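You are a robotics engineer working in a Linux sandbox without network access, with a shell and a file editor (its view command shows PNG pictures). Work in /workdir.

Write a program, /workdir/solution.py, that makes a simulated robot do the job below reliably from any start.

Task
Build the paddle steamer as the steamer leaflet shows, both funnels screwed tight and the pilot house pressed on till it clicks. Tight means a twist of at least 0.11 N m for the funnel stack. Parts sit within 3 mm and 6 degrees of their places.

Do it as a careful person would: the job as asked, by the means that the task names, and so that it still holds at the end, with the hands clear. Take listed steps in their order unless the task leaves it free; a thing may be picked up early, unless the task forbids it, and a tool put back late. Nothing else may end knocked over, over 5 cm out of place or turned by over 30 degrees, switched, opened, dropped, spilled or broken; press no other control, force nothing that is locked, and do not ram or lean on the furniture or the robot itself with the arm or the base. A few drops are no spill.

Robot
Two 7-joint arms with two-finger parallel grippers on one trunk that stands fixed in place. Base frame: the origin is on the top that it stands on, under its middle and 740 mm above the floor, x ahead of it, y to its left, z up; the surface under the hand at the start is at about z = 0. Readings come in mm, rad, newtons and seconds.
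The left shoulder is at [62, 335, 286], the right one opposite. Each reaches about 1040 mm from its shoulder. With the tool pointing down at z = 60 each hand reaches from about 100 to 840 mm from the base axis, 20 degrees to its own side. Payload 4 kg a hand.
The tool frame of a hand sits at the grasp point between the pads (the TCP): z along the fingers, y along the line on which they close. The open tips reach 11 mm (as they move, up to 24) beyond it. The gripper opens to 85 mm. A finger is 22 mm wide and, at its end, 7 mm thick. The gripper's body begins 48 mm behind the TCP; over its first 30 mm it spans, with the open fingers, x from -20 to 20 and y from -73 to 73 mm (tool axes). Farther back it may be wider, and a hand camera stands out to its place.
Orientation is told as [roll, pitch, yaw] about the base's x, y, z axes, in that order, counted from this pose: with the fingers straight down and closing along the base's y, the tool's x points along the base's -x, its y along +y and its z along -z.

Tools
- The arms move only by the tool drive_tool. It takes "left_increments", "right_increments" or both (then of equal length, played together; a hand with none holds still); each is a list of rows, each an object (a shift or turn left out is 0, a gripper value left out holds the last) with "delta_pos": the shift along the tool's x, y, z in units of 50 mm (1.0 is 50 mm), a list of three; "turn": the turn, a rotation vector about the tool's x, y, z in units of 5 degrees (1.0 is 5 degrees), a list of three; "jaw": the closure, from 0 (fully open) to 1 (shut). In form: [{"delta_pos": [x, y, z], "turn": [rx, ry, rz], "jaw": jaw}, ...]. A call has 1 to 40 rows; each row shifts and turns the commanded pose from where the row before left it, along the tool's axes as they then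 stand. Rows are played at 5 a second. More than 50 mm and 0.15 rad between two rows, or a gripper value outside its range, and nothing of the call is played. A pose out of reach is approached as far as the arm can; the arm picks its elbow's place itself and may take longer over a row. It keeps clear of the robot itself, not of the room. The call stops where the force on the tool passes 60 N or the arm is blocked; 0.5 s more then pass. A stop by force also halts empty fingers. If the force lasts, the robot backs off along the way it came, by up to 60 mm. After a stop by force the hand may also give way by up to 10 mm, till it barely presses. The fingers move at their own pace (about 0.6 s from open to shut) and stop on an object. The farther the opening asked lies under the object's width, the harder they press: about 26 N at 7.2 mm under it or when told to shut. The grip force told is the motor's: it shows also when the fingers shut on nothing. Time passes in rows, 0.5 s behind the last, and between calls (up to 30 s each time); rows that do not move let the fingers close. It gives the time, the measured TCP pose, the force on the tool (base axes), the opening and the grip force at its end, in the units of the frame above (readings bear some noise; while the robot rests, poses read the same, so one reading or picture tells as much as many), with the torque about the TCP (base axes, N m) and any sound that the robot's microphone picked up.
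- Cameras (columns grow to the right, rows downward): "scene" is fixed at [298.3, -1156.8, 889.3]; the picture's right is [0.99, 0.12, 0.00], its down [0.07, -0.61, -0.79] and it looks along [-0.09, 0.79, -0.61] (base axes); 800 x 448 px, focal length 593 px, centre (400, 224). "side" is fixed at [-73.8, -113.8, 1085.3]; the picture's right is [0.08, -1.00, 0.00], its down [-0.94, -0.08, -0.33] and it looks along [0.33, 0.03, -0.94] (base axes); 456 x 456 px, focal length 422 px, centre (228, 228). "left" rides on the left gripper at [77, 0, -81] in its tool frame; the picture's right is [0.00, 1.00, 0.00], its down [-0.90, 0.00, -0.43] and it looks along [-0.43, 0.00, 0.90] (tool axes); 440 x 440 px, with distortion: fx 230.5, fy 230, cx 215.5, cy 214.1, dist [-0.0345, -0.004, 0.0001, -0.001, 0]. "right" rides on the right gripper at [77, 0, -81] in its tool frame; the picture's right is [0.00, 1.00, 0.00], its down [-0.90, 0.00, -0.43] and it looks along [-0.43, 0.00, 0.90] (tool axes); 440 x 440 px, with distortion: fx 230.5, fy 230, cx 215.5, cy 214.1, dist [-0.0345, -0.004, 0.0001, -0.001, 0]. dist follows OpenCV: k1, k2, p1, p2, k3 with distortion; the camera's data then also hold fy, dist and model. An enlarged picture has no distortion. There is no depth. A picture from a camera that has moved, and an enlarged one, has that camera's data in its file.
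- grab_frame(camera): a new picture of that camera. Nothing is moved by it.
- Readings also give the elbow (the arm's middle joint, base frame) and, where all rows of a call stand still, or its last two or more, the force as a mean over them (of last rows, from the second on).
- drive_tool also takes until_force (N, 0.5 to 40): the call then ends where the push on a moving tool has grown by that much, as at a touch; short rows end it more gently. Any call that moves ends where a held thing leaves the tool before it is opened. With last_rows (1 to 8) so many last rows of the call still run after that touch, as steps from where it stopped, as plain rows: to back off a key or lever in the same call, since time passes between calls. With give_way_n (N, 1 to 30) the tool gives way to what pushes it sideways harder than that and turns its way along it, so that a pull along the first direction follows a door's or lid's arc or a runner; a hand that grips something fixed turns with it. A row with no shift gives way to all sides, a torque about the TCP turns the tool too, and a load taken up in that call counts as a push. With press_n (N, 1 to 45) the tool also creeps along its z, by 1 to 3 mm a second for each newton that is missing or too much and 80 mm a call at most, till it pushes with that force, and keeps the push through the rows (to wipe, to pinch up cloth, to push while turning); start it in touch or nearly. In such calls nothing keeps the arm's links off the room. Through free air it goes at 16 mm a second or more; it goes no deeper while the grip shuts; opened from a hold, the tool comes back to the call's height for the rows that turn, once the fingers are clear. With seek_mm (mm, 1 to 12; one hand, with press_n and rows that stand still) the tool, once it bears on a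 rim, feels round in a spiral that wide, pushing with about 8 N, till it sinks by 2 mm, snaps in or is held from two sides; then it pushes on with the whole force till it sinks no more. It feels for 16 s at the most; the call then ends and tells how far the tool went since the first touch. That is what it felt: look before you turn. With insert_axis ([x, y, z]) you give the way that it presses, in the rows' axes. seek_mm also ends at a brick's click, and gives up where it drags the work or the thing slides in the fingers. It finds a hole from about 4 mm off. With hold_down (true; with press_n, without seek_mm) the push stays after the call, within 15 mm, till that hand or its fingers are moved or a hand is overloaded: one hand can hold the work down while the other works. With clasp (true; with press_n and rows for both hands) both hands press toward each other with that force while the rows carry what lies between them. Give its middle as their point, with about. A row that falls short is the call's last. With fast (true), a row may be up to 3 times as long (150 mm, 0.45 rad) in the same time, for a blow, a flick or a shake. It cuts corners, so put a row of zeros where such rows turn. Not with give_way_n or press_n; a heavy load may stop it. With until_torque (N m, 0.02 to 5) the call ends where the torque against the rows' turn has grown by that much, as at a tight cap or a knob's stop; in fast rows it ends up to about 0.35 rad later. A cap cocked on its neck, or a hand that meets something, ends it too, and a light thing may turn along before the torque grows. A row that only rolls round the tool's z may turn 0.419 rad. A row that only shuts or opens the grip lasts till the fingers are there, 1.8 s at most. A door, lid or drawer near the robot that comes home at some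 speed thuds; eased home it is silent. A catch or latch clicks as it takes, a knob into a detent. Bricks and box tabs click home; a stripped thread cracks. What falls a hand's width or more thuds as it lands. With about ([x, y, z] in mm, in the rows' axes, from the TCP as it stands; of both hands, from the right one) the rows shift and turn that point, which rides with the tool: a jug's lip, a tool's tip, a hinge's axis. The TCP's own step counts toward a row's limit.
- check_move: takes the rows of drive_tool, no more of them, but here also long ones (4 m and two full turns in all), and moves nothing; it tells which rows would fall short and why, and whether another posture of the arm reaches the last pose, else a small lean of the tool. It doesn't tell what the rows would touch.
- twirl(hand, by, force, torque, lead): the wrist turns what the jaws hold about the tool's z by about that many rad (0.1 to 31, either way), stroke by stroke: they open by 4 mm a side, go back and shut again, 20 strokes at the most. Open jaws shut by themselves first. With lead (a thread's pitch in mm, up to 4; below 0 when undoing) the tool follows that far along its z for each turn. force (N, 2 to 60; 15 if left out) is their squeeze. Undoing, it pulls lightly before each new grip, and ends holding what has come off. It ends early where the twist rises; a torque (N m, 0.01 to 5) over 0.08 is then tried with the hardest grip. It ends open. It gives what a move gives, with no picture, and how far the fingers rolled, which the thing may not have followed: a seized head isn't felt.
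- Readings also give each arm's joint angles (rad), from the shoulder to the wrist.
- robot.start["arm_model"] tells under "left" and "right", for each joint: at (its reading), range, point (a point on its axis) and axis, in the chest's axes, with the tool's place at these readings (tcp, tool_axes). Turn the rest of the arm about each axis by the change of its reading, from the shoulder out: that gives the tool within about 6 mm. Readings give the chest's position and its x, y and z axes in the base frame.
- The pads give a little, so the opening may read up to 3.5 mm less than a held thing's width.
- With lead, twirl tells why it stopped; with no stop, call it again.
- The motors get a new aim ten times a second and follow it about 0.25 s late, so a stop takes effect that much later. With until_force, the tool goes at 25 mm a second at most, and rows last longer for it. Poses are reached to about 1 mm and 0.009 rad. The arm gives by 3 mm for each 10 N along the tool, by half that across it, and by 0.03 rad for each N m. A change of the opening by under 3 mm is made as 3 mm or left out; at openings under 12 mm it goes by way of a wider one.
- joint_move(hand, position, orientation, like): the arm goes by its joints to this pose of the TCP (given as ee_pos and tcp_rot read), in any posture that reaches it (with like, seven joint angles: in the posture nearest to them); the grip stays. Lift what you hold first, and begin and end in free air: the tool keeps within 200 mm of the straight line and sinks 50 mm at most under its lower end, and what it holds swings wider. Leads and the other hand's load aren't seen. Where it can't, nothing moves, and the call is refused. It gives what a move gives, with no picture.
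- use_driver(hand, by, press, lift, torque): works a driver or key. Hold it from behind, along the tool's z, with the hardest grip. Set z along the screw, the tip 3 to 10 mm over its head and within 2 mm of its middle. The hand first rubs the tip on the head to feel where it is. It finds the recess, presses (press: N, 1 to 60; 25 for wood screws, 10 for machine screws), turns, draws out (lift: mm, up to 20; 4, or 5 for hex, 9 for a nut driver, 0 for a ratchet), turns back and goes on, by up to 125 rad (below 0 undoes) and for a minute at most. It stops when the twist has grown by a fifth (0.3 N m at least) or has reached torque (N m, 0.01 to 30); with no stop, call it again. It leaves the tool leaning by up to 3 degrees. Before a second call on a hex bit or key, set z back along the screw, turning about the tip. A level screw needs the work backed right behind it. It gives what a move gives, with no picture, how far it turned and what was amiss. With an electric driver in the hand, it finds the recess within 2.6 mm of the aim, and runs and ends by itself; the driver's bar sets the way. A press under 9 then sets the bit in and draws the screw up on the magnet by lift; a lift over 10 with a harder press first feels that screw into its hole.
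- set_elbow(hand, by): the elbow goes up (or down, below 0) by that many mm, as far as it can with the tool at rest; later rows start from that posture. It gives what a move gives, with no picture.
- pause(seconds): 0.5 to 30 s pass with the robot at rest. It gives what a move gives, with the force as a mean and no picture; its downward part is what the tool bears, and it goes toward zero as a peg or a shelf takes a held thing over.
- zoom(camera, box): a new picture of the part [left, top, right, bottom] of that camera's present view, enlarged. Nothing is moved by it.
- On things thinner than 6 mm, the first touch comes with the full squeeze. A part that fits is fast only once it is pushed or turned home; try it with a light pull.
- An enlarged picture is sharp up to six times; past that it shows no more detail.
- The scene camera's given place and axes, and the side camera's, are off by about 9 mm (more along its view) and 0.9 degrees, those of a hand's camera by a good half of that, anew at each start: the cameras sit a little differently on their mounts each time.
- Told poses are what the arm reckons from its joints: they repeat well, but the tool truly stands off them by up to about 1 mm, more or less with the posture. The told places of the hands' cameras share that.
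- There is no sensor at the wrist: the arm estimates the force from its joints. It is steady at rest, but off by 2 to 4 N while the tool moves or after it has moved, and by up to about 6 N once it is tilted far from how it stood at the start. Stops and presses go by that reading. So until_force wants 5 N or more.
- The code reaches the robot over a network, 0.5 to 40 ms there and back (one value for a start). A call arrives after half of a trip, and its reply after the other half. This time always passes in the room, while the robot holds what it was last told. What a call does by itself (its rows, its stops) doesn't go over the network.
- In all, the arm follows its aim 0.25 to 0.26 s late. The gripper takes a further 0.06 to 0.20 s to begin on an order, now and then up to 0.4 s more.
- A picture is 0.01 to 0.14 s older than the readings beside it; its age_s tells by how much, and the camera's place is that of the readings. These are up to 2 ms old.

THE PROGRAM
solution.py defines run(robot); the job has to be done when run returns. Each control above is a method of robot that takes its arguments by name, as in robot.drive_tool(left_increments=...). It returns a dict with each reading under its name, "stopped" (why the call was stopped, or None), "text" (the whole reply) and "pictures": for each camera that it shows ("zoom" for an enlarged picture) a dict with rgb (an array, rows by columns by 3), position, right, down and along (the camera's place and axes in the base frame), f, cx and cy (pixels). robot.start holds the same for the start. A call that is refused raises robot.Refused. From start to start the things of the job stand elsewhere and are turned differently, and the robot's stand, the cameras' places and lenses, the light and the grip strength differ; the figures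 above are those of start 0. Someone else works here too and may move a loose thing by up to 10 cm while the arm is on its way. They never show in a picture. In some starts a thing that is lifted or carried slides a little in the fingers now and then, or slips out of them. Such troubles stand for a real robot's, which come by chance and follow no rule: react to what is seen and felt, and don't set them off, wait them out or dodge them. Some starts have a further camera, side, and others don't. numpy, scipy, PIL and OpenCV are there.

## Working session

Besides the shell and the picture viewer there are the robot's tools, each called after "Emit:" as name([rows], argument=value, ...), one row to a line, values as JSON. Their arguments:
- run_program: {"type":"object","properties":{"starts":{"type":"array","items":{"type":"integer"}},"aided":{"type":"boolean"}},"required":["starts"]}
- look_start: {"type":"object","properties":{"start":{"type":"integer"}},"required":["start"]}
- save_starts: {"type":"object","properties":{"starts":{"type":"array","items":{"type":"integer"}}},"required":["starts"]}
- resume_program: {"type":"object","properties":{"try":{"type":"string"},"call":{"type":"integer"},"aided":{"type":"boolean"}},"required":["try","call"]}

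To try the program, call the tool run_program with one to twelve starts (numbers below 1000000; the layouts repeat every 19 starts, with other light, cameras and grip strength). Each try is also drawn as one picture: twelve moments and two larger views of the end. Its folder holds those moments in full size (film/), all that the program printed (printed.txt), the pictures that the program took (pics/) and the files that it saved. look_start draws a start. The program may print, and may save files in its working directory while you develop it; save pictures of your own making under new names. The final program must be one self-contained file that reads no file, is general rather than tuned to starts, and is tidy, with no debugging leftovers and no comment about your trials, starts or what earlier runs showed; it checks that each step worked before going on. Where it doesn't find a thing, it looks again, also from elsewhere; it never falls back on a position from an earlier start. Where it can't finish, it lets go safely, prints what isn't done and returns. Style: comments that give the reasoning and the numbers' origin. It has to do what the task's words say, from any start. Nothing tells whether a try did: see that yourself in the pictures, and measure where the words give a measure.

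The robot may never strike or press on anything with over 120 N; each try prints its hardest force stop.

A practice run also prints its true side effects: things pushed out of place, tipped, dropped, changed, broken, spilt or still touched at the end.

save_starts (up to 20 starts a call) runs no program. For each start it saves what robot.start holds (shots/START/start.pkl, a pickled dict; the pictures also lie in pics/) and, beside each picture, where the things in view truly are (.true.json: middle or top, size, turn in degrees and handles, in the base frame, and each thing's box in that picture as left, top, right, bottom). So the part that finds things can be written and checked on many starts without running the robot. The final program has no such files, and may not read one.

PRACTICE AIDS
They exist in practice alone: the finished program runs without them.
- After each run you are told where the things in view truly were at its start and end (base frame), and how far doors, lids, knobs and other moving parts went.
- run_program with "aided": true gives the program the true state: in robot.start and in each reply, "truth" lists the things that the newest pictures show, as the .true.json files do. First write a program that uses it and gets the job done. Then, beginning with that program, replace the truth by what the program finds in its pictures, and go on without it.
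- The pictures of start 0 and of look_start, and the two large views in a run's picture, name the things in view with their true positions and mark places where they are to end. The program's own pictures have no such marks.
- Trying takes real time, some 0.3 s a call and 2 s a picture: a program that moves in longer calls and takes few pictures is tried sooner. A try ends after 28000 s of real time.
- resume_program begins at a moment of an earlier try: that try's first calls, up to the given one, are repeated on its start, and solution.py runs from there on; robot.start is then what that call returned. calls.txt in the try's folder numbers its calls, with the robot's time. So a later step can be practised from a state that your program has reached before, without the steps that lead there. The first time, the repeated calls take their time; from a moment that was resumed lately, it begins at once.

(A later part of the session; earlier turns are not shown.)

```bash
cd /workdir && cat src/h_eyes.py
```

```text
# ----------------------------------------------------------------------------------------------
# Getting about, and keeping track of the things on the table.
# ----------------------------------------------------------------------------------------------

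# Directions to look from: straight above, and rings at 70, 55 and 40 degrees over the table.
SIGHTS = np.concatenate([[rot(Y, 0.03) @ Z]] + [ANY_TURN[::2] @ rot(Y, rad(slant)) @ Z for slant in (20, 35, 50)])


class Scout(Robot):
    """The robot with what it knows of the room and the things in it."""

    def __init__(self, robot):
        super().__init__(robot)
        self.rng = np.random.default_rng(0)
        self.room, self.things, self.hull = UNSEEN_ROOM, [], None

    def standing(self, *but):
        return [thing for thing in self.things if not thing.lost and thing not in (*but, *(arm.held for arm in self.arms))]

    @property
    def top(self):
        return max([POST_TOP] + [thing.corners[:, 2].max() for thing in self.standing()])

    def solids(self, arm, *but):
        """All that this arm has to keep off while the other one is parked."""
        return self.room + self.other(arm).body(PARKED) + solids_of(self.standing(*but))

    def airspace(self, arm):
        """Things may be moved at any time, so crossing moves keep over the tallest of them everywhere."""
        other = self.other(arm)
        return self.room + other.body(other.joints) + block([-FAR, -FAR, 0], [FAR, FAR, self.top])

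    def rise(self, arm):
        high = risen(arm.aim, arm.balls, self.top)
        if high[2, 3] > arm.aim[2, 3] + 8 and self.drive(arm, high):
            raise Trouble(f"the {arm.name} hand was stopped on its way up")

    def travel(self, arm, q):
        self.rise(arm)
        route = arm.route(q, self.airspace(arm), self.rng)
        if route is None:
            raise NoWay(f"the {arm.name} arm has no free way")
        for stop in route:
            self.swing_to(arm, stop)

    def park(self, arm):
        if np.abs(arm.joints - PARKED).max() > 0.2:
            self.travel(arm, PARKED)

    def go(self, arm, tools, costs=0.0, postures=None):
        """Goes to the cheapest of these tool poses that can be reached, and tells which it is."""
        self.park(self.other(arm))
        if not arm.held and arm.gap < FULL_OPEN - 5:  # open fingers hide the least
            self.rise(arm)
            self.jaws(arm, FULL_OPEN)
        solids = self.airspace(arm)
        if postures is None:
            postures, more = arm.postures(tools[:, None], solids)
            costs = costs + more + np.where(arm.hand_clearance(tools, arm.balls, solids) > 12, 0, np.inf)
        for k in np.argsort(costs)[:min(np.isfinite(costs).sum(), 6)]:
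            with contextlib.suppress(NoWay):
                self.travel(arm, arm.follow(postures[k], tools[k]))
                return k
        raise NoWay(f"the {arm.name} arm can't get there")

    def zoom(self, arm, low, side, held_hides=True):
        picture = self.call(arm, "zoom", camera=arm.name, box=[*map(float, low), *map(float, np.add(low, side))])
        other = self.other(arm)
        screen = hand_screen(arm.gap, 3 if held_hides else -3).at(arm.tool)
        screen += arm.links(arm.joints) + other.body(other.joints) + TRUNK
        if arm.held and held_hides:
            screen += arm.held.kind.shape.solids.at(arm.tool @ arm.grip)
        return View(arm, picture["pictures"]["zoom"], screen)

    def snap(self, arm, points, border, held_hides=True):
        """Enlarged pictures of the points and a border (mm) round them; a long stretch takes two."""
        p = apply(inverse(arm.tool @ CAMERA_MOUNT), points)
        pixels, size = p[:, :2] / np.maximum(p[:, 2:], 1) * arm.focal + arm.centre, arm.picture_size
        shown = (np.abs(pixels - size / 2) < size / 2).all(1)
        if not shown.any():
            return []
        pixels, pad = pixels[shown], 6 + border * arm.focal / np.median(p[shown, 2])
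        along = pixels[:, np.ptp(pixels, axis=0).argmax()]
        near = along < (along.min() + along.max()) / 2
        views = []
        for part in (pixels[near], pixels[~near]) if np.ptp(along) > 150 else (pixels,):
            side = np.clip(np.ptp(part, axis=0).max() + 2 * pad, size / 6, size)
            views.append(self.zoom(arm, np.clip((part.min(0) + part.max(0) - side) / 2, 0, size - side), side, held_hides))
        return views

    def look(self, arm, middle, direction, distance, wrist=None):
        """Brings the camera to where it sees a place from about that direction, from farther off if need be.
        The place comes to lie a little above the picture's middle, clear of the fingers."""
        axes = np.array([swing(Z, -sight) for sight in SIGHTS])[:, None] @ ANY_TURN[::2] @ rot(X, -0.2)
        eyes = middle + (distance + np.array([0, 45, 90]))[:, None, None] * SIGHTS
        tools = (pose(eyes[:, :, None], axes) @ inverse(CAMERA_MOUNT)).reshape(-1, 4, 4)
        blocked = (self.room + self.other(arm).body(PARKED) + arm.column).hide(middle + 20 * Z, eyes[0])
        costs = np.repeat(np.add.outer([0, 1.5, 3], degrees_between(SIGHTS, direction) / 12 + 10 * blocked), 12)
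        costs += np.maximum(tilt(tools) - 60, 0) / 20
        if wrist is not None:
            costs += np.nan_to_num(np.abs(arm.solve(tools, np.zeros(len(tools)))[:, 6] - wrist))
        self.go(arm, tools, costs)

    def sweep(self, *arms):
        """Pictures of each arm's half of the table. The camera looks back towards the robot, so that the
        fingers hide nothing, from stations that are within the free space of any stand."""
        views = []
        for arm in arms:
            for y in (410, 270, 130) if arm.side > 0 else (-370, -235, -100):
                self.go(arm, pose([330, y, 370], rot(Z, np.pi) @ rot(Y, rad([0, 8])) @ TOOL_DOWN), np.array([0, 1]))
                views += [self.zoom(arm, (left, 18), 250) for left in (0, 190)]
        return views

    def calibrate(self, arm, views):
        """Finds how the camera sits on its mount, from the hull seen from four sides with the wrist turned."""
        for _ in range(3):
            T = find(HULL, views, [], self.room, self.rng).pose
            if T is None:
                views = self.sweep(arm, self.other(arm))
                continue
            taken = []
            for way, wrist in ((Z, 0), (0.6 * Y + Z, -1.5), (Z - 0.6 * X, 0), (Z - 0.6 * Y, 1.5)):
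                self.look(arm, T[:3, 3] + 40 * Z, T[:3, :3] @ way, 270, wrist)
                views = [view for x in (-100, 0, 100) for view in self.snap(arm, apply(T, np.array([[x, 0, 40]])), 64)]
                taken += views
            prior = belief(on_table(T), [50, 50, 0.5], [0.002, 0.002, 1])
            if fit(HULL.shape, prior[0], taken, 16, Solids(), prior, calibrate=True)[1] > 0.8:
                return
            arm.camera_error = np.zeros(6)  # the hull was moved meanwhile
        raise Trouble("the hull was not found")

    def survey(self):
        """Finds the room and all the things in it."""
        for arm in self.arms:  # a hand may start close over a leaflet
            self.drive(arm, shifted(arm.aim, [-30, 0, 60]), step=45)
        views = []
        for arm in self.arms:
            own = self.sweep(arm)
            arm.balance = colour_balance(own)
            views += own
        self.room = measure_room(views)
        for arm in reversed(self.arms):
            self.calibrate(arm, views)
        self.room = measure_room(views)
        for kind in KIT:
            merit, T = find(kind, views, self.standing(), self.room, self.rng)
            thing = Thing(kind, pose([300, 0, 0]))
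            if merit:
                self.put(thing, T)
            thing.lost = merit < LIKELY
            self.things.append(thing)
        self.hull = self.things[0]
        for thing in self.things:
            if thing.lost:
                with contextlib.suppress(Trouble):  # it is looked for again when its turn comes
                    self.regain(thing)
            elif thing.kind in KIT[1:KIT.index(TRAY)]:  # only now is it known what they lie on
                self.track(thing, views, 6, thing.kind.alike)

    def two_views(self, place, distance, border):
        """Pictures of a place from two sides, by the hand on that side of the table."""
        arm, views = min(self.arms, key=lambda arm: abs(place[1] - 0.5 * arm.shoulder[1])), []
        for way in (Z + 0.4 * X, Z - 0.4 * arm.side * Y):
            with contextlib.suppress(NoWay):
                self.look(arm, place, way, distance)
                views += self.snap(arm, place[None], border)
        return views

    def guise(self, thing):
        """What a thing looks like, and the other things. The hull is seen together with what is built in,
        save the wheel, which spins."""
        riders = tuple(part for part in self.things
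                       if thing is self.hull and part.seat is not None and part.kind is not WHEEL)
        return steamer_kind(riders) if riders else thing.kind, self.standing(thing, *riders)

    def regain(self, thing):
        """Looks for a lost thing: where it is thought to be, over the whole table, and then place by place."""
        (kind, others), near = self.guise(thing), thing.middle * [1, 1, 0]
        others = [other for other in others if not (thing is self.hull and other.seat is not None)]
        places = np.array(list(itertools.product((130, 390), range(-560, 700, 205), [0])), float)
        places = places[self.room.clearance(places + 30 * Z) > -60]
        for place in [near, None, *places[np.argsort(norm(places - near))]]:
            views = self.sweep(*self.arms) if place is None else self.two_views(place, 340, 165)
            merit, T = find(kind, views, others, self.room, self.rng)
            if 0 < merit < SURE:
                views = self.two_views(Thing(kind, T).middle, 200 + kind.shape.radius, 30 + kind.shape.radius)
                merit, T = find(kind, views, others, self.room, self.rng)
            if merit > LIKELY:
                return self.put(thing, T)
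        raise Trouble(f"the {kind.name} is nowhere to be seen")

    def track(self, thing, views, span, turns=np.eye(4)[None]):
        """Fits a thing to fresh views, and tells whether it is still about there."""
        kind, others = self.guise(thing)
        merit, T = settle(kind, thing.pose @ turns, views, solids_of(others), self.room, span)
        if merit:
            self.put(thing, T)
        if merit and kind is not thing.kind:  # the parts have some play, so the hull's own edges have the last word
            prior = belief(T, 0.7, [0.002, 0.002, 0.01])
            self.put(thing, fit(HULL.shape, T, views, 1.5, solids_of(self.standing(thing)), prior)[0])
        return merit > 0

    def put(self, thing, T):
        """Notes a new pose; all that is on board goes with the hull."""
        for part in self.standing(thing) if thing is self.hull else ():
            seat = inverse(thing.pose) @ part.pose if part.seat is None else part.seat
            x, y, z = apply(seat, part.kind.shape.middle[None])[0]
            if abs(x) < 160 and abs(y) < 38 and z > 24:
                part.pose = T @ seat
        thing.pose, thing.lost = on_table(T) if thing.kind is TRAY else T, False
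```

```bash
cd /workdir && cat src/i_build.py
```

```text
# ----------------------------------------------------------------------------------------------
# Handling: taking a part, and putting it down on the table or on its seat.
# ----------------------------------------------------------------------------------------------

TOUCH = 8.0  # N; the force reading is off by up to 4 N in motion


class Handler(Scout):

    def over(self, arm, tools, width, costs=0.0, but=None):
        """Goes high over the best of these tool poses, in a posture that serves for the stroke down to it."""
        if not len(tools):
            raise NoWay("the part is held the wrong way for that")
        q, more = stroke_costs(arm, tools, np.full(len(tools), width), self.solids(arm, but), self.top)
        return self.go(arm, risen(tools, arm.balls, self.top), costs + more + slant_cost(tools), q)

    def lower(self, arm, tool, gap=None):
        """Over a tool pose and down to it, through what should be free air. Close to its own shoulder the arm
        now and then feels a force that isn't there, so only a second stop at the same height counts."""
        last = np.inf
        while self.drive(arm, pose([*tool[:2, 3], arm.aim[2, 3]], tool[:3, :3]), tool, step=5, gap=gap,
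                         until_force=1.5 * TOUCH):
            if last - arm.tool[2, 3] < 2:
                raise Trouble(f"the {arm.name} hand met something on its way down")
            last = arm.tool[2, 3]

    def confirm(self, thing, views, fresh, sure=True):
        """Brings a thing's pose up to date with fresh views, which join the earlier ones unless it has been
        moved since. If it can't be made out any more, it is lost, or (not sure) taken to be in the dark."""
        kind, others = self.guise(thing)
        shape, others = kind.shape, solids_of(others)
        if paint_seen(shape, thing.pose, fresh, others)[0].sum() < 0.03 * shape.areas.sum():
            return  # it is hidden
        turns = kind.alike[:1 if thing is self.hull else None]
        if views:
            self.track(thing, views + fresh, 4, turns)
            if fit(shape, thing.pose, fresh, 0.9, others, belief(thing.pose, 0.2, 0.002))[1] > 0.45:
                return views.extend(fresh)
        if sure:
            if not self.track(thing, fresh, 6, turns):
                thing.lost = True
                raise Trouble(f"the {thing.kind.name} is not where it was")
            views[:] = fresh

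    def reach(self, plan):
        """Brings the open jaws round a thing. It is looked at from high up, from just over it and from
        between the jaws, as it may be moved at any time."""
        arm, thing, planned, views = plan.arm, plan.thing, plan.thing.pose, []
        self.over(arm, planned[None] @ plan.tool, plan.width, but=thing)
        for stage in range(3):
            self.confirm(thing, views, self.snap(arm, thing.corners, 8 if stage else 20), stage < 2)
            thing.pose = nearest(thing.kind, thing.pose, planned)
            tool, change = thing.pose @ plan.tool, difference(thing.pose, planned)
            gap, cost = opening(tool[None], plan.width, self.solids(arm, thing))
            if norm(change[:3]) > 20 or norm(change[3:]) > 0.2 or cost[0] == np.inf:
                raise Trouble(f"the {thing.kind.name} lies otherwise than was thought")
            if stage == 0:
                self.lower(arm, risen(tool, hand_balls(gap[0]), thing.corners[:, 2].max() + 12 - HEADROOM), gap=gap[0])
            elif norm(difference(tool, arm.aim)[:3]) > 1.5:
                self.lower(arm, tool, gap=gap[0])

    def pick_up(self, plan):
        arm, thing = plan.arm, plan.thing
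        self.reach(plan)
        gap = arm.gap
        self.jaws(arm, 0)
        if not max(plan.width - 5, 1) < arm.gap < plan.width + 2:  # the pads give by up to 3.5 mm
            self.jaws(arm, gap)
            raise Trouble(f"the jaws did not close well on the {thing.kind.name}")
        arm.held, arm.grip, arm.width = thing, inverse(arm.tool) @ thing.pose, plan.width
        self.check_grip(arm)
        self.drive(arm, shifted(arm.aim, 15 * Z), step=5)
        self.rise(arm)

    def check_grip(self, arm):
        """Measures how the part sits in the hand. Across the pads it goes with the fingers. One view can't tell
        its distance well, so along the pads the old grip stands unless the part has plainly slid (most likely
        downwards) or swung."""
        shape, old, axes = arm.held.kind.shape, arm.tool @ arm.grip, arm.tool[:3, :3]
        views = self.snap(arm, apply(old, shape.corners), 10, held_hides=False)
        pads, others = arm.tool @ pose((tip_reach(arm.width) - 8) * Z), solids_of(self.standing())
        shown = paint_seen(shape, old, views, others)[0].sum() + 1

        def best(T, moves, span, prior):
            found = []
            for start in pads @ pose(moves[:, :3], rot(Y, moves[:, 3])) @ inverse(pads) @ T:
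                new, share = fit(shape, start, views, span, others, prior)
                change = difference(new @ inverse(T) @ pads, pads) / [2.5, 2.5, 5, 0.12, 0.12, 0.12]
                # A pose that would hide most of the part fits anything, so that counts against it.
                share *= min(1, 0.3 + paint_seen(shape, new, views, others)[0].sum() / shown)
                found.append(Sighting(share - 0.01 * change @ change, new))
            return better(*found)

        merit, T = best(old, np.outer([0, -1.5, 1.5], [0, 1, 0, 0]), 1.5, belief(old, [0.6, 2, 0.6], 0.02, axes))
        if merit < 0.9:
            moves = np.array([(0, 0, slide, turn) for slide in range(-8, 13, 4) for turn in (0, -0.2, 0.2)])
            prior = belief(T, [2, 2, 4], 0.1)[1] + belief(T, [9, 2, 9], [0.02, 9, 0.02], axes)[1]
            T = better(Sighting(merit + 0.06, T), best(T, moves, 2.5, (T, prior))).pose
        arm.grip = inverse(arm.tool) @ T

    def let_go(self, arm, width):
        gap = opening(arm.tool[None], width, self.solids(arm))[0][0]
        thing, arm.held = arm.held, None
        self.put(thing, arm.tool @ arm.grip)
        self.jaws(arm, gap)

    def feel_down(self, arm, tool, entry):
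        """Down to 4 mm under a tool pose, or till a touch; gives the height left. A stop comes 0.25 s late,
        so the rows are 1 mm long where a touch is to be expected: round the entry, and at the end."""
        for _ in range(4):
            heights = [arm.aim[2, 3] - tool[2, 3]]
            while heights[-1] > -4:
                heights.append(heights[-1] - (4 if 7 < heights[-1] < entry - 5 else 1))
            self.drive(arm, *shifted(tool, np.outer(heights, Z)), step=5, until_force=TOUCH)
            left = arm.tool[2, 3] - tool[2, 3]
            if left < 2 or left > heights[0] - 1:  # otherwise the touch may have been a false one
                break
        return left

    def push(self, arm, force, rows, **options):
        """Presses straight down through the rows."""
        self.rows(arm, rows, press_n=force, insert_axis=(-arm.tool[2, :3]).tolist(), **options)
        arm.aim = arm.tool

    def set_down(self, arm, planned=None):
        """Stands the held part where that was planned, else on a free spot: as upright as the grip allows,
        or just as it hangs. If it has slid up between the fingers, their tips touch down first."""
        thing = arm.held

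        def landing(goals):
            floors = apply(goals, thing.kind.shape.corners)[..., 2].min(-1)
            return risen(goals @ inverse(arm.grip), finger_balls(arm.width), floors + 1 - HEADROOM)

        choices = (free_places(thing, ups, self.standing(), self.room, self.arms)
                   for ups in (*thing.kind.rests, [-arm.grip[2, :3]]))
        for goals, costs in itertools.chain([] if planned is None else [(planned[None], np.zeros(1))], choices):
            tools = landing(goals)
            keep = (tilt(tools) < 68) & (np.abs(tools[:, 2, 1]) < 0.55)
            costs = costs + self.rng.uniform(0, 1, len(costs))  # a second try is to take another spot
            with contextlib.suppress(NoWay):
                goal = goals[keep][self.over(arm, tools[keep], arm.width, costs[keep])]
                break
        else:
            raise Trouble(f"there is no free place for the {thing.kind.name}")
        for height in (25, 8):
            self.check_grip(arm)
            self.lower(arm, shifted(landing(goal), height * Z))
        self.feel_down(arm, shifted(landing(goal), -2 * Z), 0)
        self.let_go(arm, 2 * FLAG_TIP if thing.kind is FLAGSTAFF else arm.width)

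    def side_look(self, arm, base):
        """The held part hides its seat from right above, so the hand first goes aside for a look."""
        high, posture = arm.aim, arm.joints
        tools = shifted(high, np.concatenate([ANY_TURN[::3, 0] * way for way in (60, 110)]))
        points = base.corners[::3]
        screen, seen = hand_screen(arm.gap) + arm.held.kind.shape.solids.at(arm.grip), []
        for tool in tools:
            p = apply(inverse(tool @ CAMERA_MOUNT), points)
            eye = (tool @ CAMERA_MOUNT)[:3, 3]
            seen.append((~screen.at(tool).hide(eye, points) & (np.abs(p[:, :2]).max(1) < 0.85 * p[:, 2])).mean())
        views = []
        with contextlib.suppress(NoWay):
            self.go(arm, tools, norm(difference(tools, high)[:, :3]) / 100 - 5 * np.array(seen))
            self.confirm(base, views, self.snap(arm, base.corners, 12))
            self.travel(arm, arm.follow(posture, high))
        return views

    def fit_on(self, arm, seat):
        """Lines the held part up over its seat and lowers it there."""
        thing, kind = arm.held, arm.held.kind
        seats = seat @ kind.seatings
        tools = self.hull.pose @ seats @ inverse(arm.grip)
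        keep = (tilt(tools) < 55) & (np.abs(tools[:, 2, 1]) < 0.55)
        # The wrist is wound back for a funnel, whose thread has to take before the fingers first open.
        rolls = np.nan_to_num(arm.solve(tools[keep], np.zeros(keep.sum()))[:, 6]) * arm.roll_sign
        seat = seats[keep][self.over(arm, tools[keep], arm.width, np.abs(rolls + 1.5) * (kind is FUNNEL))]
        views = self.side_look(arm, self.hull)
        for height in (kind.entry + 6, kind.entry + 3):
            self.check_grip(arm)
            self.confirm(self.hull, views, self.snap(arm, self.hull.corners, 8))
            goal = self.hull.pose @ seat
            if kind is HOUSE:  # its peg is on the roof, which has some play on the posts
                roof = next(part for part in self.things if part.kind is ROOF)
                self.track(roof, views + self.snap(arm, roof.corners, 8), 3)
                goal = roof.pose @ inverse(roof.seat) @ seat
            tool = goal @ inverse(arm.grip)
            self.lower(arm, shifted(tool, height * Z))
        enough = kind.entry - 1.5 if kind is FUNNEL else 2
        left = self.feel_down(arm, tool, kind.entry)
        if left > enough:
            self.push(arm, 10, [{}] * 3, seek_mm=5)
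            left = self.feel_down(arm, pose([*arm.aim[:2, 3], tool[2, 3]], tool[:3, :3]), kind.entry)
        self.check_grip(arm)
        if (arm.tool @ arm.grip)[2, 3] - goal[2, 3] > enough + 0.5:
            raise Trouble(f"the {kind.name} stuck over its seat")
        # Across the pads the fingers give; otherwise a funnel has to be on the axis that the wrist turns about.
        if kind is FUNNEL and (abs(apply(arm.grip, 45 * Z[None])[0, 0]) > 2.5 or tilt(arm.grip) > 4.5):
            raise NoWay("the funnel is held off the wrist's axis")


# ----------------------------------------------------------------------------------------------
# Building.
# ----------------------------------------------------------------------------------------------

TIGHT = 0.11  # N m, from the task
SNUG = 0.05  # N m; the steamer's own weight holds it against about 0.12 before it turns on the table


class Builder(Handler):

    def choose(self, thing, goals, costs, most_tilt):
        """The better arm's plan. Changing arms takes time, so the parked one has to be clearly better."""
        plans = [best_plan(arm, thing, goals, costs + (np.abs(arm.joints - PARKED).max() < 0.2),
                           self.solids(arm, thing), self.top, most_tilt, self.rng) for arm in self.arms]
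        return min(filter(None, plans), key=lambda plan: plan.cost, default=None)

    def onward(self, thing, seat):
        """A plan that takes an upright part to its seat, or stands another one more nearly upright."""
        kind = thing.kind
        rank = rest_of(kind, thing.pose)[0]
        if rank == 0:
            goals = self.hull.pose @ seat @ kind.seatings
            plan = self.choose(thing, goals, np.zeros(len(goals)), (47, 1 if kind is FUNNEL else 47))
            return plan and plan._replace(goal=None)
        plans = (self.choose(thing, *free_places(thing, ups, self.standing(), self.room, self.arms), (62, 62))
                 for ups in kind.rests[:rank])
        return next(filter(None, plans), None)

    def shift(self, thing):
        """Plans that move a part as it lies, each to another place or heading."""
        thing.pose = tidied(thing.kind, thing.pose)
        ups = thing.kind.rests[rest_of(thing.kind, thing.pose)[0]]
        goals, costs = free_places(thing, ups, self.standing(), self.room, self.arms)
        while plan := self.choose(thing, goals, costs, (62, 62)):
            yield plan
            change = difference(goals, plan.goal)
            costs = costs + np.where(norm(change[:, 3:]) < 0.8, np.where(norm(change[:, :3]) < 60, np.inf, 1), 0)

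    def plan(self, thing, seat):
        """Onward if that can be done. Else the part is first moved to where it can be done, or a loose part
        that is in the way of the fingers is moved off."""
        thing.pose = start = tidied(thing.kind, thing.pose)
        plan = self.onward(thing, seat)
        if plan:
            return plan
        for plan in itertools.islice(self.shift(thing), 12):
            thing.pose = tidied(thing.kind, plan.goal)
            helps, thing.pose = self.onward(thing, seat), start
            if helps:
                return plan
        ends = thing.solids + thing.kind.shape.solids.at(self.hull.pose @ seat)
        gaps = {other: ends.clearance(other.corners, reach=50).min() for other in self.standing(thing)
                if other.kind.pinches and (other.seat is None or other.kind is FLAGSTAFF)}
        for other in sorted(gaps, key=gaps.get):
            for plan in self.shift(other) if gaps[other] < 50 else ():
                other.seat = None
                return plan
        thing.lost = True  # perhaps it was not seen rightly
        raise Trouble(f"there is no room to take hold of the {thing.kind.name}")

    def offset(self, thing, seat):
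        """How far a part is off its seat: sideways and upwards in mm, leaning and turned in degrees.
        The wheel is free to spin."""
        change = difference(nearest(thing.kind, inverse(self.hull.pose) @ thing.pose, seat), seat)
        lean = norm(change[3:5] * [1, thing.kind is not WHEEL])
        return norm(change[:2]), change[2], np.degrees(lean), np.degrees(abs(change[5]))

    def in_place(self, thing, seat, height=2.5):
        """Within the task's 3 mm and 6 degrees, less a little for the error of the fit. What has clicked
        can't be bettered, so it is given all of that."""
        aside, up, lean, turn = self.offset(thing, seat)
        return not thing.lost and aside < 2.5 and -5 < up < height and lean < 5 and turn < (6 if thing.fast else 4.5)

    def wrench(self, arm, start, degrees):
        """One stroke with the hardest grip, worth about 0.01 N m a degree till the pads slip; gives the twist
        that the funnel then bears. The hand pushes meanwhile, so that the table holds the steamer better than the
        pads do. The torque reading drifts as the arm moves, so the twist is taken from its fall when they open."""
        gap = arm.gap
        for _ in range(2):  # the first move after a push sinks by as much as the arm gave
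            arm.aim = arm.tool
            self.drive(arm, start)
        self.jaws(arm, 0)
        self.push(arm, 0.27 * arm.squeeze, [{}] * 4 + [{"turn": [0, 0, degrees / 15]}] * 3 + [{}] * 2)
        loaded = arm.moment[2]
        self.rows(arm, [{"jaw": closure(gap)}] + [{}] * 4)
        arm.aim = arm.tool
        return loaded - arm.moment[2]

    def tighten(self, arm, funnel):
        """Runs the funnel between the jaws down its thread (three turns), and then wrenches it tight, gently at
        first so as not to strip it. The twist is read to about 0.03 N m, so two strokes have to show that much
        more than is asked, or one stroke three times that much."""
        arm.held, twists = None, [0, 0]
        for _ in range(4):
            reply = self.call(arm, "twirl", hand=arm.name, by=31.0, force=15, torque=SNUG, lead=THREAD_PITCH)
            arm.aim = arm.tool
            start = arm.tool @ pose(axes=rot(Z, min(arm.high[6] - 0.7 - arm.joints[6] * arm.roll_sign, 0)))
            for stroke, degrees in enumerate((6, 6, 12, 12, 12, 12) if reply["stopped"] else ()):
                twists.append(self.wrench(arm, start, degrees))
                funnel.fast = max(sorted(twists)[-2] - 0.03, max(twists) - 0.09) > TIGHT
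                if funnel.fast:
                    return
                if stroke > 1 and max(twists[-2:]) < SNUG:  # it is still running down
                    break
        funnel.fast = sorted(twists)[-2] > TIGHT

    def press(self, house):
        """Presses on the house's roof with the shut finger tips, harder and harder till it clicks.
        In the grip it would slide at about 17 N."""
        tools = pose(apply(house.pose, 30 * Z[None])[0] + tip_reach(0) * Z, ANY_TURN @ TOOL_DOWN)
        for arm in sorted(self.arms, key=lambda arm: norm(arm.tool[:3, 3] - house.middle)):
            with contextlib.suppress(NoWay):
                tool = tools[self.over(arm, tools, 0, but=house)]
                break
        else:
            raise Trouble("neither hand gets over the pilot house")
        self.confirm(self.hull, [], self.snap(arm, self.hull.corners, 8))
        self.inspect(house, self.snap(arm, house.corners, 8))
        if house.lost or norm(house.middle[:2] - tool[:2, 3]) > 4:
            raise Trouble("the pilot house is not where it was")
        self.lower(arm, shifted(tool, 8 * Z), gap=0)
        self.feel_down(arm, tool, 0)
        for force in (15, 25, 35, 45):
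            self.push(arm, force, [{}] * 6)
            if self.clicked:
                break
        else:  # the reading may be 4 N too high, and press_n goes no higher; the arm gives by 3 mm for 10 N
            self.drive(arm, shifted(arm.aim, -16 * Z), step=1)
        house.fast = self.clicked
        self.drive(arm, shifted(arm.aim, 40 * Z), gap=40)
        return arm

    def inspect(self, thing, views):
        """Fits a part that should be on its seat. The wheel may have spun."""
        kind, others = thing.kind, solids_of(self.standing(thing))
        starts = thing.pose @ kind.alike[:None if kind is WHEEL else 1]
        merit, T = better(*(sighting(kind, *fit(kind.shape, start, views, span, others, belief(start, 1.5, 0.04)), views, others)
                            for start in starts for span in (3, 1.5)))
        thing.pose, thing.lost = T if merit else thing.pose, not merit

    def examine(self, parts, views=()):
        """Fits the steamer, which may have been moved, and these parts on it."""
        def look():
            return self.two_views(np.mean([part.middle for part in parts], 0), 230, max(60, 20 + parts[0].kind.shape.radius))

        views = views or look()
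        try:
            self.confirm(self.hull, [], views)
        except Trouble:
            self.regain(self.hull)
            views = look()
        for part in parts:
            self.inspect(part, views)

    def look_over(self, arm, thing):
        """Looks at a part that has just been let go, from where the hand is and from higher up."""
        views = self.snap(arm, thing.corners, 8)
        self.rise(arm)
        self.examine([thing], views + self.snap(arm, thing.corners, 8) + self.snap(arm, self.hull.corners, 8))

    def advance(self, thing, seat, give_up_grip):
        """Takes one part a stage further towards being built in."""
        kind, arm = thing.kind, next((arm for arm in self.arms if arm.held), None)
        guided = not arm and self.in_place(thing, seat, kind.entry)
        if arm and (give_up_grip or arm.held is not thing):
            return self.set_down(arm)
        if thing.fast:  # it must not be pulled at; it can only have been seen wrongly
            thing.lost = True
            return None
        if kind is HOUSE and guided:
            return self.look_over(self.press(thing), thing)
        if not arm:
            plan = self.plan(thing, seat)
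            arm, self.clicked = plan.arm, False
            if kind is FUNNEL and guided and plan.goal is None:
                self.reach(plan)
            else:
                self.pick_up(plan)
            if plan.goal is not None:
                return self.set_down(arm, plan.goal)
        if arm.held:
            self.fit_on(arm, seat)
        if kind is FUNNEL:
            thing.pose = self.hull.pose @ seat
            self.tighten(arm, thing)
        else:
            thing.fast = kind is HOUSE and self.clicked
            self.let_go(arm, arm.width)
        return self.look_over(arm, thing)

    def build_in(self, kind, seat):
        """One step of the leaflet. Whatever goes wrong, it goes on from where the part then is.
        Tells whether anything had to be looked for."""
        thing = min((thing for thing in self.things if thing.kind is kind and thing.seat is None), key=lambda t: t.lost)
        misses, sought = 0, False
        for _ in range(14):
            try:
                for lost in (self.hull, thing):
                    if lost.lost:
                        sought = True
                        self.regain(lost)
                held = any(arm.held for arm in self.arms)
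                if not held and self.in_place(thing, seat) and thing.fast == (kind in (FUNNEL, HOUSE)):
                    thing.seat = seat
                    self.put(self.hull, self.hull.pose)
                    return sought
                misses *= held
                self.advance(thing, seat, misses > 2)
            except NoWay:
                misses = 3
            except Trouble:
                misses += 1
        raise Trouble(f"the {kind.name} could not be built in")

    def steps_left(self):
        return [(kind, seat) for kind, seat in STEPS if not any(part.seat is seat for part in self.things)]

    def review(self):
        """The barrels, the wheel and the flagstaff only lie in their seats, and may have been jogged out."""
        for kinds in ((WHEEL,), (BARREL, FLAGSTAFF)):
            if parts := [thing for thing in self.things if thing.kind in kinds and thing.seat is not None]:
                self.examine(parts)
            for part in parts:
                if not self.in_place(part, part.seat):
                    part.seat = None

    def build(self):
        """Always takes the first step that is still open. The steamer is looked over at the end, and
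        whenever a part may have fallen on it."""
        for _ in range(len(STEPS) + 6):
            if self.build_in(*self.steps_left()[0]) or not self.steps_left():
                self.review()
            if not self.steps_left():
                return
        raise Trouble("parts keep coming out of their seats")

    def clear_away(self):
        """Puts down what a hand still holds, and takes both hands out of the way."""
        for arm in self.arms:
            for _ in range(3):
                with contextlib.suppress(Trouble):
                    if arm.held:
                        self.set_down(arm)
                    self.park(arm)


def run(robot):
    builder = Builder(robot)
    try:
        builder.survey()
        builder.build()
    except Trouble as trouble:
        print(f"Stopped: {trouble}. Not built in: {', '.join(kind.name for kind, _ in builder.steps_left())}.")
    builder.clear_away()
```

```bash
cd /workdir && cat dev/appendix.py dev/lib.py dev/why.py dev/refind.py dev/sub.py dev/tr.sh dev/lg.sh dev/ev.py dev/build.py; ls dev
```

```text
# ---- development only: logging ----
import pickle, time, traceback
np.set_printoptions(precision=2, suppress=True, linewidth=200)
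_LOG, _VIEWS, _EVENTS, _S = open('log.txt', 'w', buffering=1), [], [], dict(t=0, n=0, depth=0, truth=[], quiet=0)
_KINDS = dict(HULL=HULL, TRAY=TRAY, WHEEL=WHEEL, BARREL=BARREL, FUNNEL=FUNNEL, HOUSE=HOUSE, FLAGSTAFF=FLAGSTAFF, SALOON=SALOON, DECK=DECK, BERTH=BERTH, ROOF=ROOF)
def _name(x): return next((k for k, v in _KINDS.items() if v is x or v.shape is x), 'HULL')
def _say(*a): print(f"{_S['n']:4d} {_S['t']:6.1f} " + ' ' * _S['depth'] + ' '.join(map(str, a)), file=_LOG)
def _sol(s): return s and (s.poses.astype('f4'), s.halves.astype('f4'), s.round)
def _p(T): return f"{T[:3,3].round(1)} zyz{Rotation.from_matrix(T[:3,:3]@rot(Y,1e-6)).as_euler('ZYZ',degrees=True).round(1)}"
def _d(A, B): return (difference(A, B) * [1, 1, 1, 57.3, 57.3, 57.3]).round(2)
def _show(x):
    if isinstance(x, Thing): return f"{_name(x.kind)}@{x.middle.round()}"
    if isinstance(x, Kind): return _name(x)
    if isinstance(x, Arm): return x.name
    if isinstance(x, Plan): return f"plan {_name(x.thing.kind)} {x.arm.name} cost {x.cost:.1f} w{x.width} tip{(x.tool@[0,0,tip_reach(x.width),1])[:3].round(1)} tilt{tilt(x.tool):.0f} {'direct' if x.goal is None else _p(x.goal)}"
    if isinstance(x, np.ndarray): return _p(x) if x.shape == (4, 4) else str(x.round(3)) if x.size < 8 else '..'
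    if isinstance(x, (list, Solids, dict)): return '..'
    if isinstance(x, tuple): return ' '.join(map(_show, x))
    return f"{x:.2f}" if isinstance(x, float) else str(x)
_View = View
class View(_View):
    def __init__(self, arm, picture, screen):
        _View.__init__(self, arm, picture, screen)
        self.index = len(_VIEWS)
        _VIEWS.append(dict(arm=arm.name, tool=arm.tool, picture={k: v for k, v in picture.items() if k != 'rgb'}, screen=_sol(screen), n=_S['n']))
_fit, _support, _find = fit, sighting, find
def fit(shape, T, views, span, others, prior=None, ground=None, calibrate=False):
    cal = {v.arm.name: (v.arm.camera_error, v.arm.balance) for v in views}
    out = _fit(shape, T, views, span, others, prior, ground, calibrate)
    _S['fit'] = f"e{len(_EVENTS)} fit {_name(shape)} v{views[0].index}-{views[-1].index} span{span:.0f} moved{_d(out[0], T)} share {out[1]:.2f}"
    _EVENTS.append(dict(kind=_name(shape), T=T, views=[v.index for v in views], span=span, others=_sol(others), prior=prior, ground=_sol(ground), calibrate=calibrate, out=out, cal=cal))
    if calibrate: _say(_S['fit'], views[-1].arm.camera_error * [1, 1, 1, 57.3, 57.3, 57.3])
    return out
def sighting(kind, T, share, views, others):
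    out = _support(kind, T, share, views, others)
    seen, matched = paint_seen(kind.shape, T, views, others)
    _say('~' * _S['quiet'] + _S['fit'], f"merit {out.merit:.2f}", ' '.join(f"{i}:{b/a:.2f}" for i, (a, b) in enumerate(zip(seen, matched)) if a > .04 * seen.sum()))
    return out
def find(kind, views, known, room, rng):
    _S['quiet'] += 1
    merit, T = out = _find(kind, views, known, room, rng)
    _S['quiet'] -= 1
    _EVENTS.append(dict(find=_name(kind), views=[v.index for v in views], known=[(_name(t.kind), t.pose) for t in known], room=_sol(room), out=T, cal={v.arm.name: (v.arm.camera_error, v.arm.balance) for v in views}))
    _say(f"e{len(_EVENTS)-1} find", _name(kind), None if T is None else f"{Thing(kind, T).middle.round(1)} {_p(T)} merit={merit:.2f}")
    return out
_call = Robot.call
class _Spy:
    def __init__(s, robot): s.r, s.start, s.Refused = robot, robot.start, robot.Refused
    def __getattr__(s, k):
        def f(**a):
            try: _S['reply'] = getattr(s.r, k)(**a); return _S['reply']
            except s.Refused as e: _S['why'] = f"{e} {({k: np.round(v, 2) for k, v in a.items() if k in ('position', 'orientation', 'like')})}"; raise
        return f
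def call(self, arm, control, **arguments):
    _S['n'] += 1; _S['reply'] = None; aim = arm.aim; t0 = _S['t']
    try: return _call(self, arm, control, **arguments)
    finally:
        reply = _S['reply']
        if reply is None: _say('REFUSED', control, _S.get('why'), arm.joints)
        else:
            _S['t'] = reply.get('t', _S['t'])
            if control != 'zoom':
                extra = {k: (np.round(v, 2) if isinstance(v, list) else v) for k, v in arguments.items() if k not in ('hand', 'position', 'orientation', 'like') and 'incr' not in k}
                odd = [l for l in reply['text'].split('\n') if not l.startswith(('left_', 'right_', 't:', 'chest')) and 'joints allow a turn' not in l]
                _say('>', control[:5], arm.name[0], len(arguments.get(arm.name + '_increments', [])), extra or '', arm.tool[:3, 3], f"tilt{tilt(arm.tool):.0f} gap{arm.gap:.1f}/{reply.get(arm.name + '_finger_force', 0):.0f} F{np.array(reply.get(arm.name + '_force'))} M{arm.moment}",
                     f"err{_d(arm.tool, aim)[:3]}" if control == 'drive_tool' else '', ('STOP ' + reply['stopped'][:200]) if reply['stopped'] else '', '|', ' / '.join(odd).replace(reply['stopped'] or '@@', '')[:600])
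                _S.setdefault('keys', set()).update(reply)
Robot.call = call
_STATES = []
def _state(b): _STATES.append(dict(room=_sol(b.room), things=[(_name(t.kind), t.pose, t.seat, t.lost) for t in b.things], arms=[dict(joints=a.joints, tool=a.tool, aim=a.aim, gap=a.gap, grip=a.grip, width=a.width, held=a.held and b.things.index(a.held)) for a in b.arms]))
def _wrap(cls, name):
    f = getattr(cls, name)
    def g(self, *a, **k):
        _say('#', name, *map(_show, a)); _S['depth'] += 1; t0 = time.process_time()
        try: out = f(self, *a, **k)
        except Exception as e:
            if not hasattr(e, 'said'): _say('!!', name, type(e).__name__, e, f's{len(_STATES)}'); e.said = 1; _state(self)
            raise
        finally: _S['depth'] -= 1
        if out is not None: _say('=', name, _show(out), f"cpu{time.process_time()-t0:.0f}")
        return out
    setattr(cls, name, g)
for _n in ('calibrate', 'regain'): _wrap(Scout, _n)
for _c in (Handler, Builder):
    for _n in [n for n in vars(_c) if not n.startswith('_') and n not in ('lower', 'over', 'confirm', 'push', 'in_place', 'choose', 'onward', 'inspect', 'advance', 'check_grip', 'shift', 'steps_left', 'build', 'examine') and callable(vars(_c)[n])]: _wrap(_c, _n)
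_check = Handler.check_grip
def check_grip(self, arm):
    g, n = arm.grip, len(_EVENTS); _S['quiet'] += 1
    try: _check(self, arm)
    finally: _S['quiet'] -= 1
    _say(f"e{n}+{len(_EVENTS)-n-1} grip", _name(arm.held.kind), 'change', _d(arm.grip, g), f"share {_EVENTS[n]['out'][1]:.2f} best {max(e['out'][1] for e in _EVENTS[n:]):.2f}")
Handler.check_grip = check_grip
_run = run
def run(robot):
    try: _run(_Spy(robot))
    except Exception:
        _say(traceback.format_exc()); print(traceback.format_exc()[-600:])
    finally:
        _say('keys', [k for k in _S.get('keys', ()) if not k.startswith(('left', 'right'))], 'cpu', time.process_time())
        pickle.dump(dict(views=_VIEWS, events=_EVENTS, states=_STATES), open('events.pkl', 'wb'))
import sys,pickle,glob,time,json,os;sys.path.insert(0,'/workdir/dev')
for _f in sorted(glob.glob('/workdir/src/*.py')): exec(compile(open(_f).read(),_f,'exec'))
from showtag import grid
np.set_printoptions(precision=2,suppress=True,linewidth=200)
RUNS=sorted(glob.glob('/workdir/runs/00[89]_*'))
KINDS={'steamer hull':HULL,'saloon block':SALOON,'promenade deck':DECK,'berth block':BERTH,'steamer roof':ROOF,'paddle wheel':WHEEL,'toy barrel':BARREL,'toy flagstaff':FLAGSTAFF,'funnel stack':FUNNEL,'pilot house':HOUSE,'fittings board':TRAY,'deck board':TRAY}
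def loadviews(r):
    n=int(r.split('start')[1]);st=pickle.load(open(f'/workdir/shots/{n%19}/start.pkl','rb'));arms={h:Arm(st,h) for h in ('left','right')};out=[];last=None
    for a in arms.values(): a.joints=PARKED.copy();a.tool=a.forward(a.joints)[2]
    for s in pickle.load(open(r+'/shots.pkl','rb')):
        a=arms[s['hand']]
        if np.abs(a.joints-s['q']).max()>.01: a.tool=pose(*s['pose']);a.joints=np.array(s['q'])
        a.gap=s['gap'];v=View(a,s['zoom'],arms['left'].column+arms['right'].column);v.tag=s['tag'];out.append(v)
    for a in arms.values(): a.balance=colour_balance([v for v in out if v.arm is a and v.tag=='tile'])
    return arms,out,pickle.load(open(r+'/truth.pkl','rb'))
def overlay(v,items,k=1,gamma=.8,crop=None):
    im=(255*(v.rgb/255.)**gamma).astype('u1');im=cv2.resize(im,None,fx=k,fy=k,interpolation=2)
    for sh,T in items:
        m=v.edges(sh,T,1,Solids())
        if m is None: continue
        for u in v.project(m[0])[0]: cv2.circle(im,tuple(int(x) for x in ((u+.5)*k-.5)*16),10,(0,255,255),-1,cv2.LINE_AA,4)
    return im
KS=dict(HULL=HULL, TRAY=TRAY, WHEEL=WHEEL, BARREL=BARREL, FUNNEL=FUNNEL, HOUSE=HOUSE, FLAGSTAFF=FLAGSTAFF, SALOON=SALOON, DECK=DECK, BERTH=BERTH, ROOF=ROOF)
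def dd(A,B): return (difference(A,B)*[1,1,1,57.3,57.3,57.3]).round(2)
class Run:
    def __init__(s,name):
        s.dir=sorted(glob.glob(f'/workdir/runs/*{name}'))[-1];d=pickle.load(open(s.dir+'/events.pkl','rb'));s.V,s.E=d['views'],d['events']
        s.files=sorted(glob.glob(s.dir+'/pics/*_zoom.png'),key=lambda f:int(os.path.basename(f).split('_')[0]));s.n=int(s.dir.split('start')[1])
        st=pickle.load(open(f'/workdir/shots/{s.n%19}/start.pkl','rb'));s.arms={h:Arm(st,h) for h in ('left','right')};s.cache={}
        for e in s.E:
            for h,(c,b) in e['cal'].items(): s.arms[h].camera_error,s.arms[h].balance=c,b
    def view(s,i):
        if i not in s.cache:
            d=s.V[i];a=s.arms[d['arm']];a.tool=d['tool'];s.cache[i]=View(a,dict(d['picture'],rgb=cv2.imread(s.files[i])[...,::-1].copy()),Solids(*d['screen']))
        return s.cache[i]
    def args(s,k):
        e=s.E[k]
        return KS[e['kind']].shape,e['T'],[s.view(i) for i in e['views']],e['span'],Solids(*e['others']),e['prior'],e['ground'] and Solids(*e['ground'])
    def draw(s,k,which=None,T=None,z=1):
        e=s.E[k];out=[]
        for i in (e['views'] if which is None else np.array(e['views'])[which]):
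            v=s.view(i);im=(255*(v.rgb/255.)**.75).astype('u1');im=cv2.resize(im,None,fx=z,fy=z,interpolation=2)
            if 'find' in e: items=[(KS[n].shape,P,Solids()) for n,P in e['known']]+([(KS[e['find']].shape,e['out'],Solids())] if e['out'] is not None else [])
            else: items=[(KS[e['kind']].shape,e['out'][0] if T is None else T,Solids(*e['others']))]
            for sh,P,o in items:
                m=v.edges(sh,P,1,o)
                if m is None: continue
                for u,off,w,sc in zip(v.project(m[0])[0],m[2],m[3],m[4]): cv2.circle(im,tuple(int(x) for x in ((u+.5)*z-.5)*16),16,(0,255,255) if abs(off)<max(sc,.4) and w>.2 else (255,0,255),-1,cv2.LINE_AA,4)
            cv2.putText(im,f'e{k} v{i}',(4,16),0,.55,(255,255,0),1);out.append(im)
        return out
def builder(R,k):
    "a Builder in the state of snapshot k"
    d=pickle.load(open(R.dir+'/events.pkl','rb'))['states'][k]
    class Fake: start=pickle.load(open(f'/workdir/shots/{R.n%19}/start.pkl','rb'));Refused=KeyError
    b=Builder(Fake);b.room=Solids(*[np.array(x,float) for x in d['room']])
    for n,T,seat,lost in d['things']: t=Thing(KS[n],T);t.seat,t.lost=seat,lost;b.things.append(t)
    b.hull=b.things[0]
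    for a,s in zip(b.arms,d['arms']):
        vars(a).update(s);a.held=None if s['held'] is None else b.things[s['held']]
    return b
# why.py run state KIND: where the planner's candidates die
import sys; sys.path.insert(0,'/workdir/dev')
from lib import *
R=Run(sys.argv[1]); b=builder(R,int(sys.argv[2])); kind=KS[sys.argv[3]]
th=[t for t in b.things if t.kind is kind and t.seat is None][int(sys.argv[4]) if len(sys.argv)>4 else 0]; th.lost=False
for t in b.things:
    if t.seat is None: print(t.kind.name,t.middle.round(1),'tilt',degrees_between(t.pose[:3,2],Z).round(1),'yaw',np.degrees(np.arctan2(t.pose[1,0],t.pose[0,0])).round(),'LOST'*bool(t.lost),end='; ')
print()
th.pose=tidied(kind,th.pose)
tools,widths,costs=grips(kind,rest_of(kind,th.pose)[0]>0); picks=th.pose@tools
keep=(tilt(picks)<62)&(np.abs(picks[:,2,1])<.45); picks,widths=picks[keep],widths[keep]
for a in b.arms:
    sol=b.solids(a,th); high=risen(picks,hand_balls(FULL_OPEN),b.top+30)
    q,c=a.postures(np.stack([high,nudged(picks,difference(high,picks)/2),picks],1),sol)
    hc=a.hand_clearance(high,hand_balls(40),sol)>8
    room=np.zeros(len(picks))
    for w in np.unique(widths): room[widths==w]=np.minimum(room_round(picks[widths==w],w,sol+a.column),room_round(picks[widths==w],w+4,sol+a.column))
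    ok=np.isfinite(c)
    print(a.name,len(picks),'posture',ok.sum(),'high',hc.sum(),'room',(room>1.5).sum(),'best room',room.max().round(1),'posture&high',(ok&hc).sum(),'best room then',room[ok&hc].max(initial=-99).round(1),'all',(ok&hc&(room>1.5)).sum(), 'tilts',np.unique(tilt(picks[ok&hc&(room>1.5)]).round(-1)))
# refind.py run event...: repeat logged finds with the present code
import sys; sys.path.insert(0,'/workdir/dev')
from lib import *
def find_args(R,k):
    e=R.E[k]
    for h,(c,b) in e['cal'].items(): R.arms[h].camera_error,R.arms[h].balance=c,b
    return KS[e['find']],[R.view(i) for i in e['views']],[Thing(KS[n],P) for n,P in e['known']],Solids(*[np.array(x,float) for x in e['room']])
def tell(kind,s): return 'None' if not s.merit else f"{Thing(kind,s.pose).middle.round()} tilt{degrees_between(s.pose[:3,2],Z):.0f} merit {s.merit:.2f}"
if __name__=='__main__':
  for a in sys.argv[1:]:
    if 'start' in a: R=Run(a); continue
    args=find_args(R,int(a)); t=time.time(); old=R.E[int(a)]['out']
    print(a,args[0].name,'was',None if old is None else Thing(args[0],old).middle.round(),'now',tell(args[0],find(*args,np.random.default_rng(int(os.environ.get('SEED',0))))),f'{time.time()-t:.0f}s',flush=True)
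def sub(f,a,b,n=1):
    f=f if '/' in f else __import__('glob').glob(f'/workdir/src/{f}_*.py')[0]
    s=open(f).read()
    assert s.count(a)>=1,(f,a)
    assert n==0 or s.count(a)==n,(f,a,s.count(a))
    open(f,'w').write(s.replace(a,b))
def between(f,a,b,new):
    "replace from the start of a up to (not including) b; b=None: to the end"
    f=f if '/' in f else __import__('glob').glob(f'/workdir/src/{f}_*.py')[0]
    s=open(f).read()
    assert s.count(a)==1,(f,a,s.count(a))
    i=s.index(a);j=len(s) if b is None else s.index(b,i+1)
    open(f,'w').write(s[:i]+new+s[j:])
#!/bin/bash
# troubles and steps, one line a run
for r in "$@"; do for d in runs/$r*; do echo -n "${d#runs/}: "; grep -E '!!|# build_in|seek_mm|Traceback' $d/log.txt | sed -E 's/^ *([0-9]+) +[0-9.]+ +# build_in (...).*/\2/; s/^ *([0-9]+) +[0-9.]+ +> .*seek_mm.*/[\1 seek]/; s/^ *([0-9]+) +[0-9.]+ +!! ([a-z_]+) (Trouble|NoWay) (the )?(.*)/[\1 \2: \5]/' | tr '\n' ' ' | cut -c1-${W:-1500}; echo; done; done
#!/bin/bash
# lg.sh run from to [width]: log lines by call number, without inner fits and joint moves
grep -v '~' runs/$1/log.txt | awk -v a=$2 -v b=$3 '$1>=a && $1<=b' | grep -v '> joint.* | *$' | sed -E 's/ M\[[^]]*\]//; s/ +/ /g; s/\[ /[/g; s/ \]/]/g; s/ \| *$//; s/ cpu0//; s/zyz\[0. 0. 0.\]//; s/\{.until_force.: ([0-9]+).0\}/u\1/; s/STOP stopped in row ([0-9]+): the force on the tool changed by as much as was asked[^|]*/TOUCH\1/' | cut -c1-${4:-200}
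# usage: ev.py cols run e12 e13:-1 v44 [run2 ...]
exec(open('/workdir/dev/lib.py').read())
ims=[]
for a in sys.argv[2:]:
    if 'start' in a: R=Run(a)
    elif a[0]=='e': k,*w=a[1:].split(':');ims+=R.draw(int(k),[int(x) for x in w] or None)
    else: ims.append((255*(R.view(int(a[1:])).rgb/255.)**.75).astype('u1'))
grid(ims,int(sys.argv[1]),size=int(os.environ.get('S',0)) or None)
import glob,sys
s=''.join(open(f).read().rstrip('\n')+'\n'+('\n' if not f.endswith('i_build.py') else '') for f in sorted(glob.glob('/workdir/src/*.py')))
import re
s=re.sub(r'\n{4,}','\n\n\n',s)
if 'final' not in sys.argv:
    s+=open('/workdir/dev/appendix.py').read()
    for f in sys.argv[1:]: s+=open(f).read()
compile(s,'solution.py','exec');open('/workdir/solution.py','w').write(s);print(len(s.splitlines()),'lines')
appendix.py
base0.py
base1.py
build.py
cal.pkl
collect.py
ev.py
explore_lib.py
gr.py
grall.sh
gv.py
gw.py
handview.py
kin.py
kin0.py
lg.sh
lib.py
list.py
m1.py
m2.pkl
m2.py
m3.pkl
m3.py
m4.py
m5.py
meas.py
meas_models.py
merits.py
mont.py
ortho.py
pix.npy
rect.py
refind.py
seats.sh
showsurvey.py
showtag.py
sub.py
t1.py
t2.py
t3.py
t4.py
t5.py
tg.py
tr.sh
why.py
worlds.pkl
x1.py
x2.py
```

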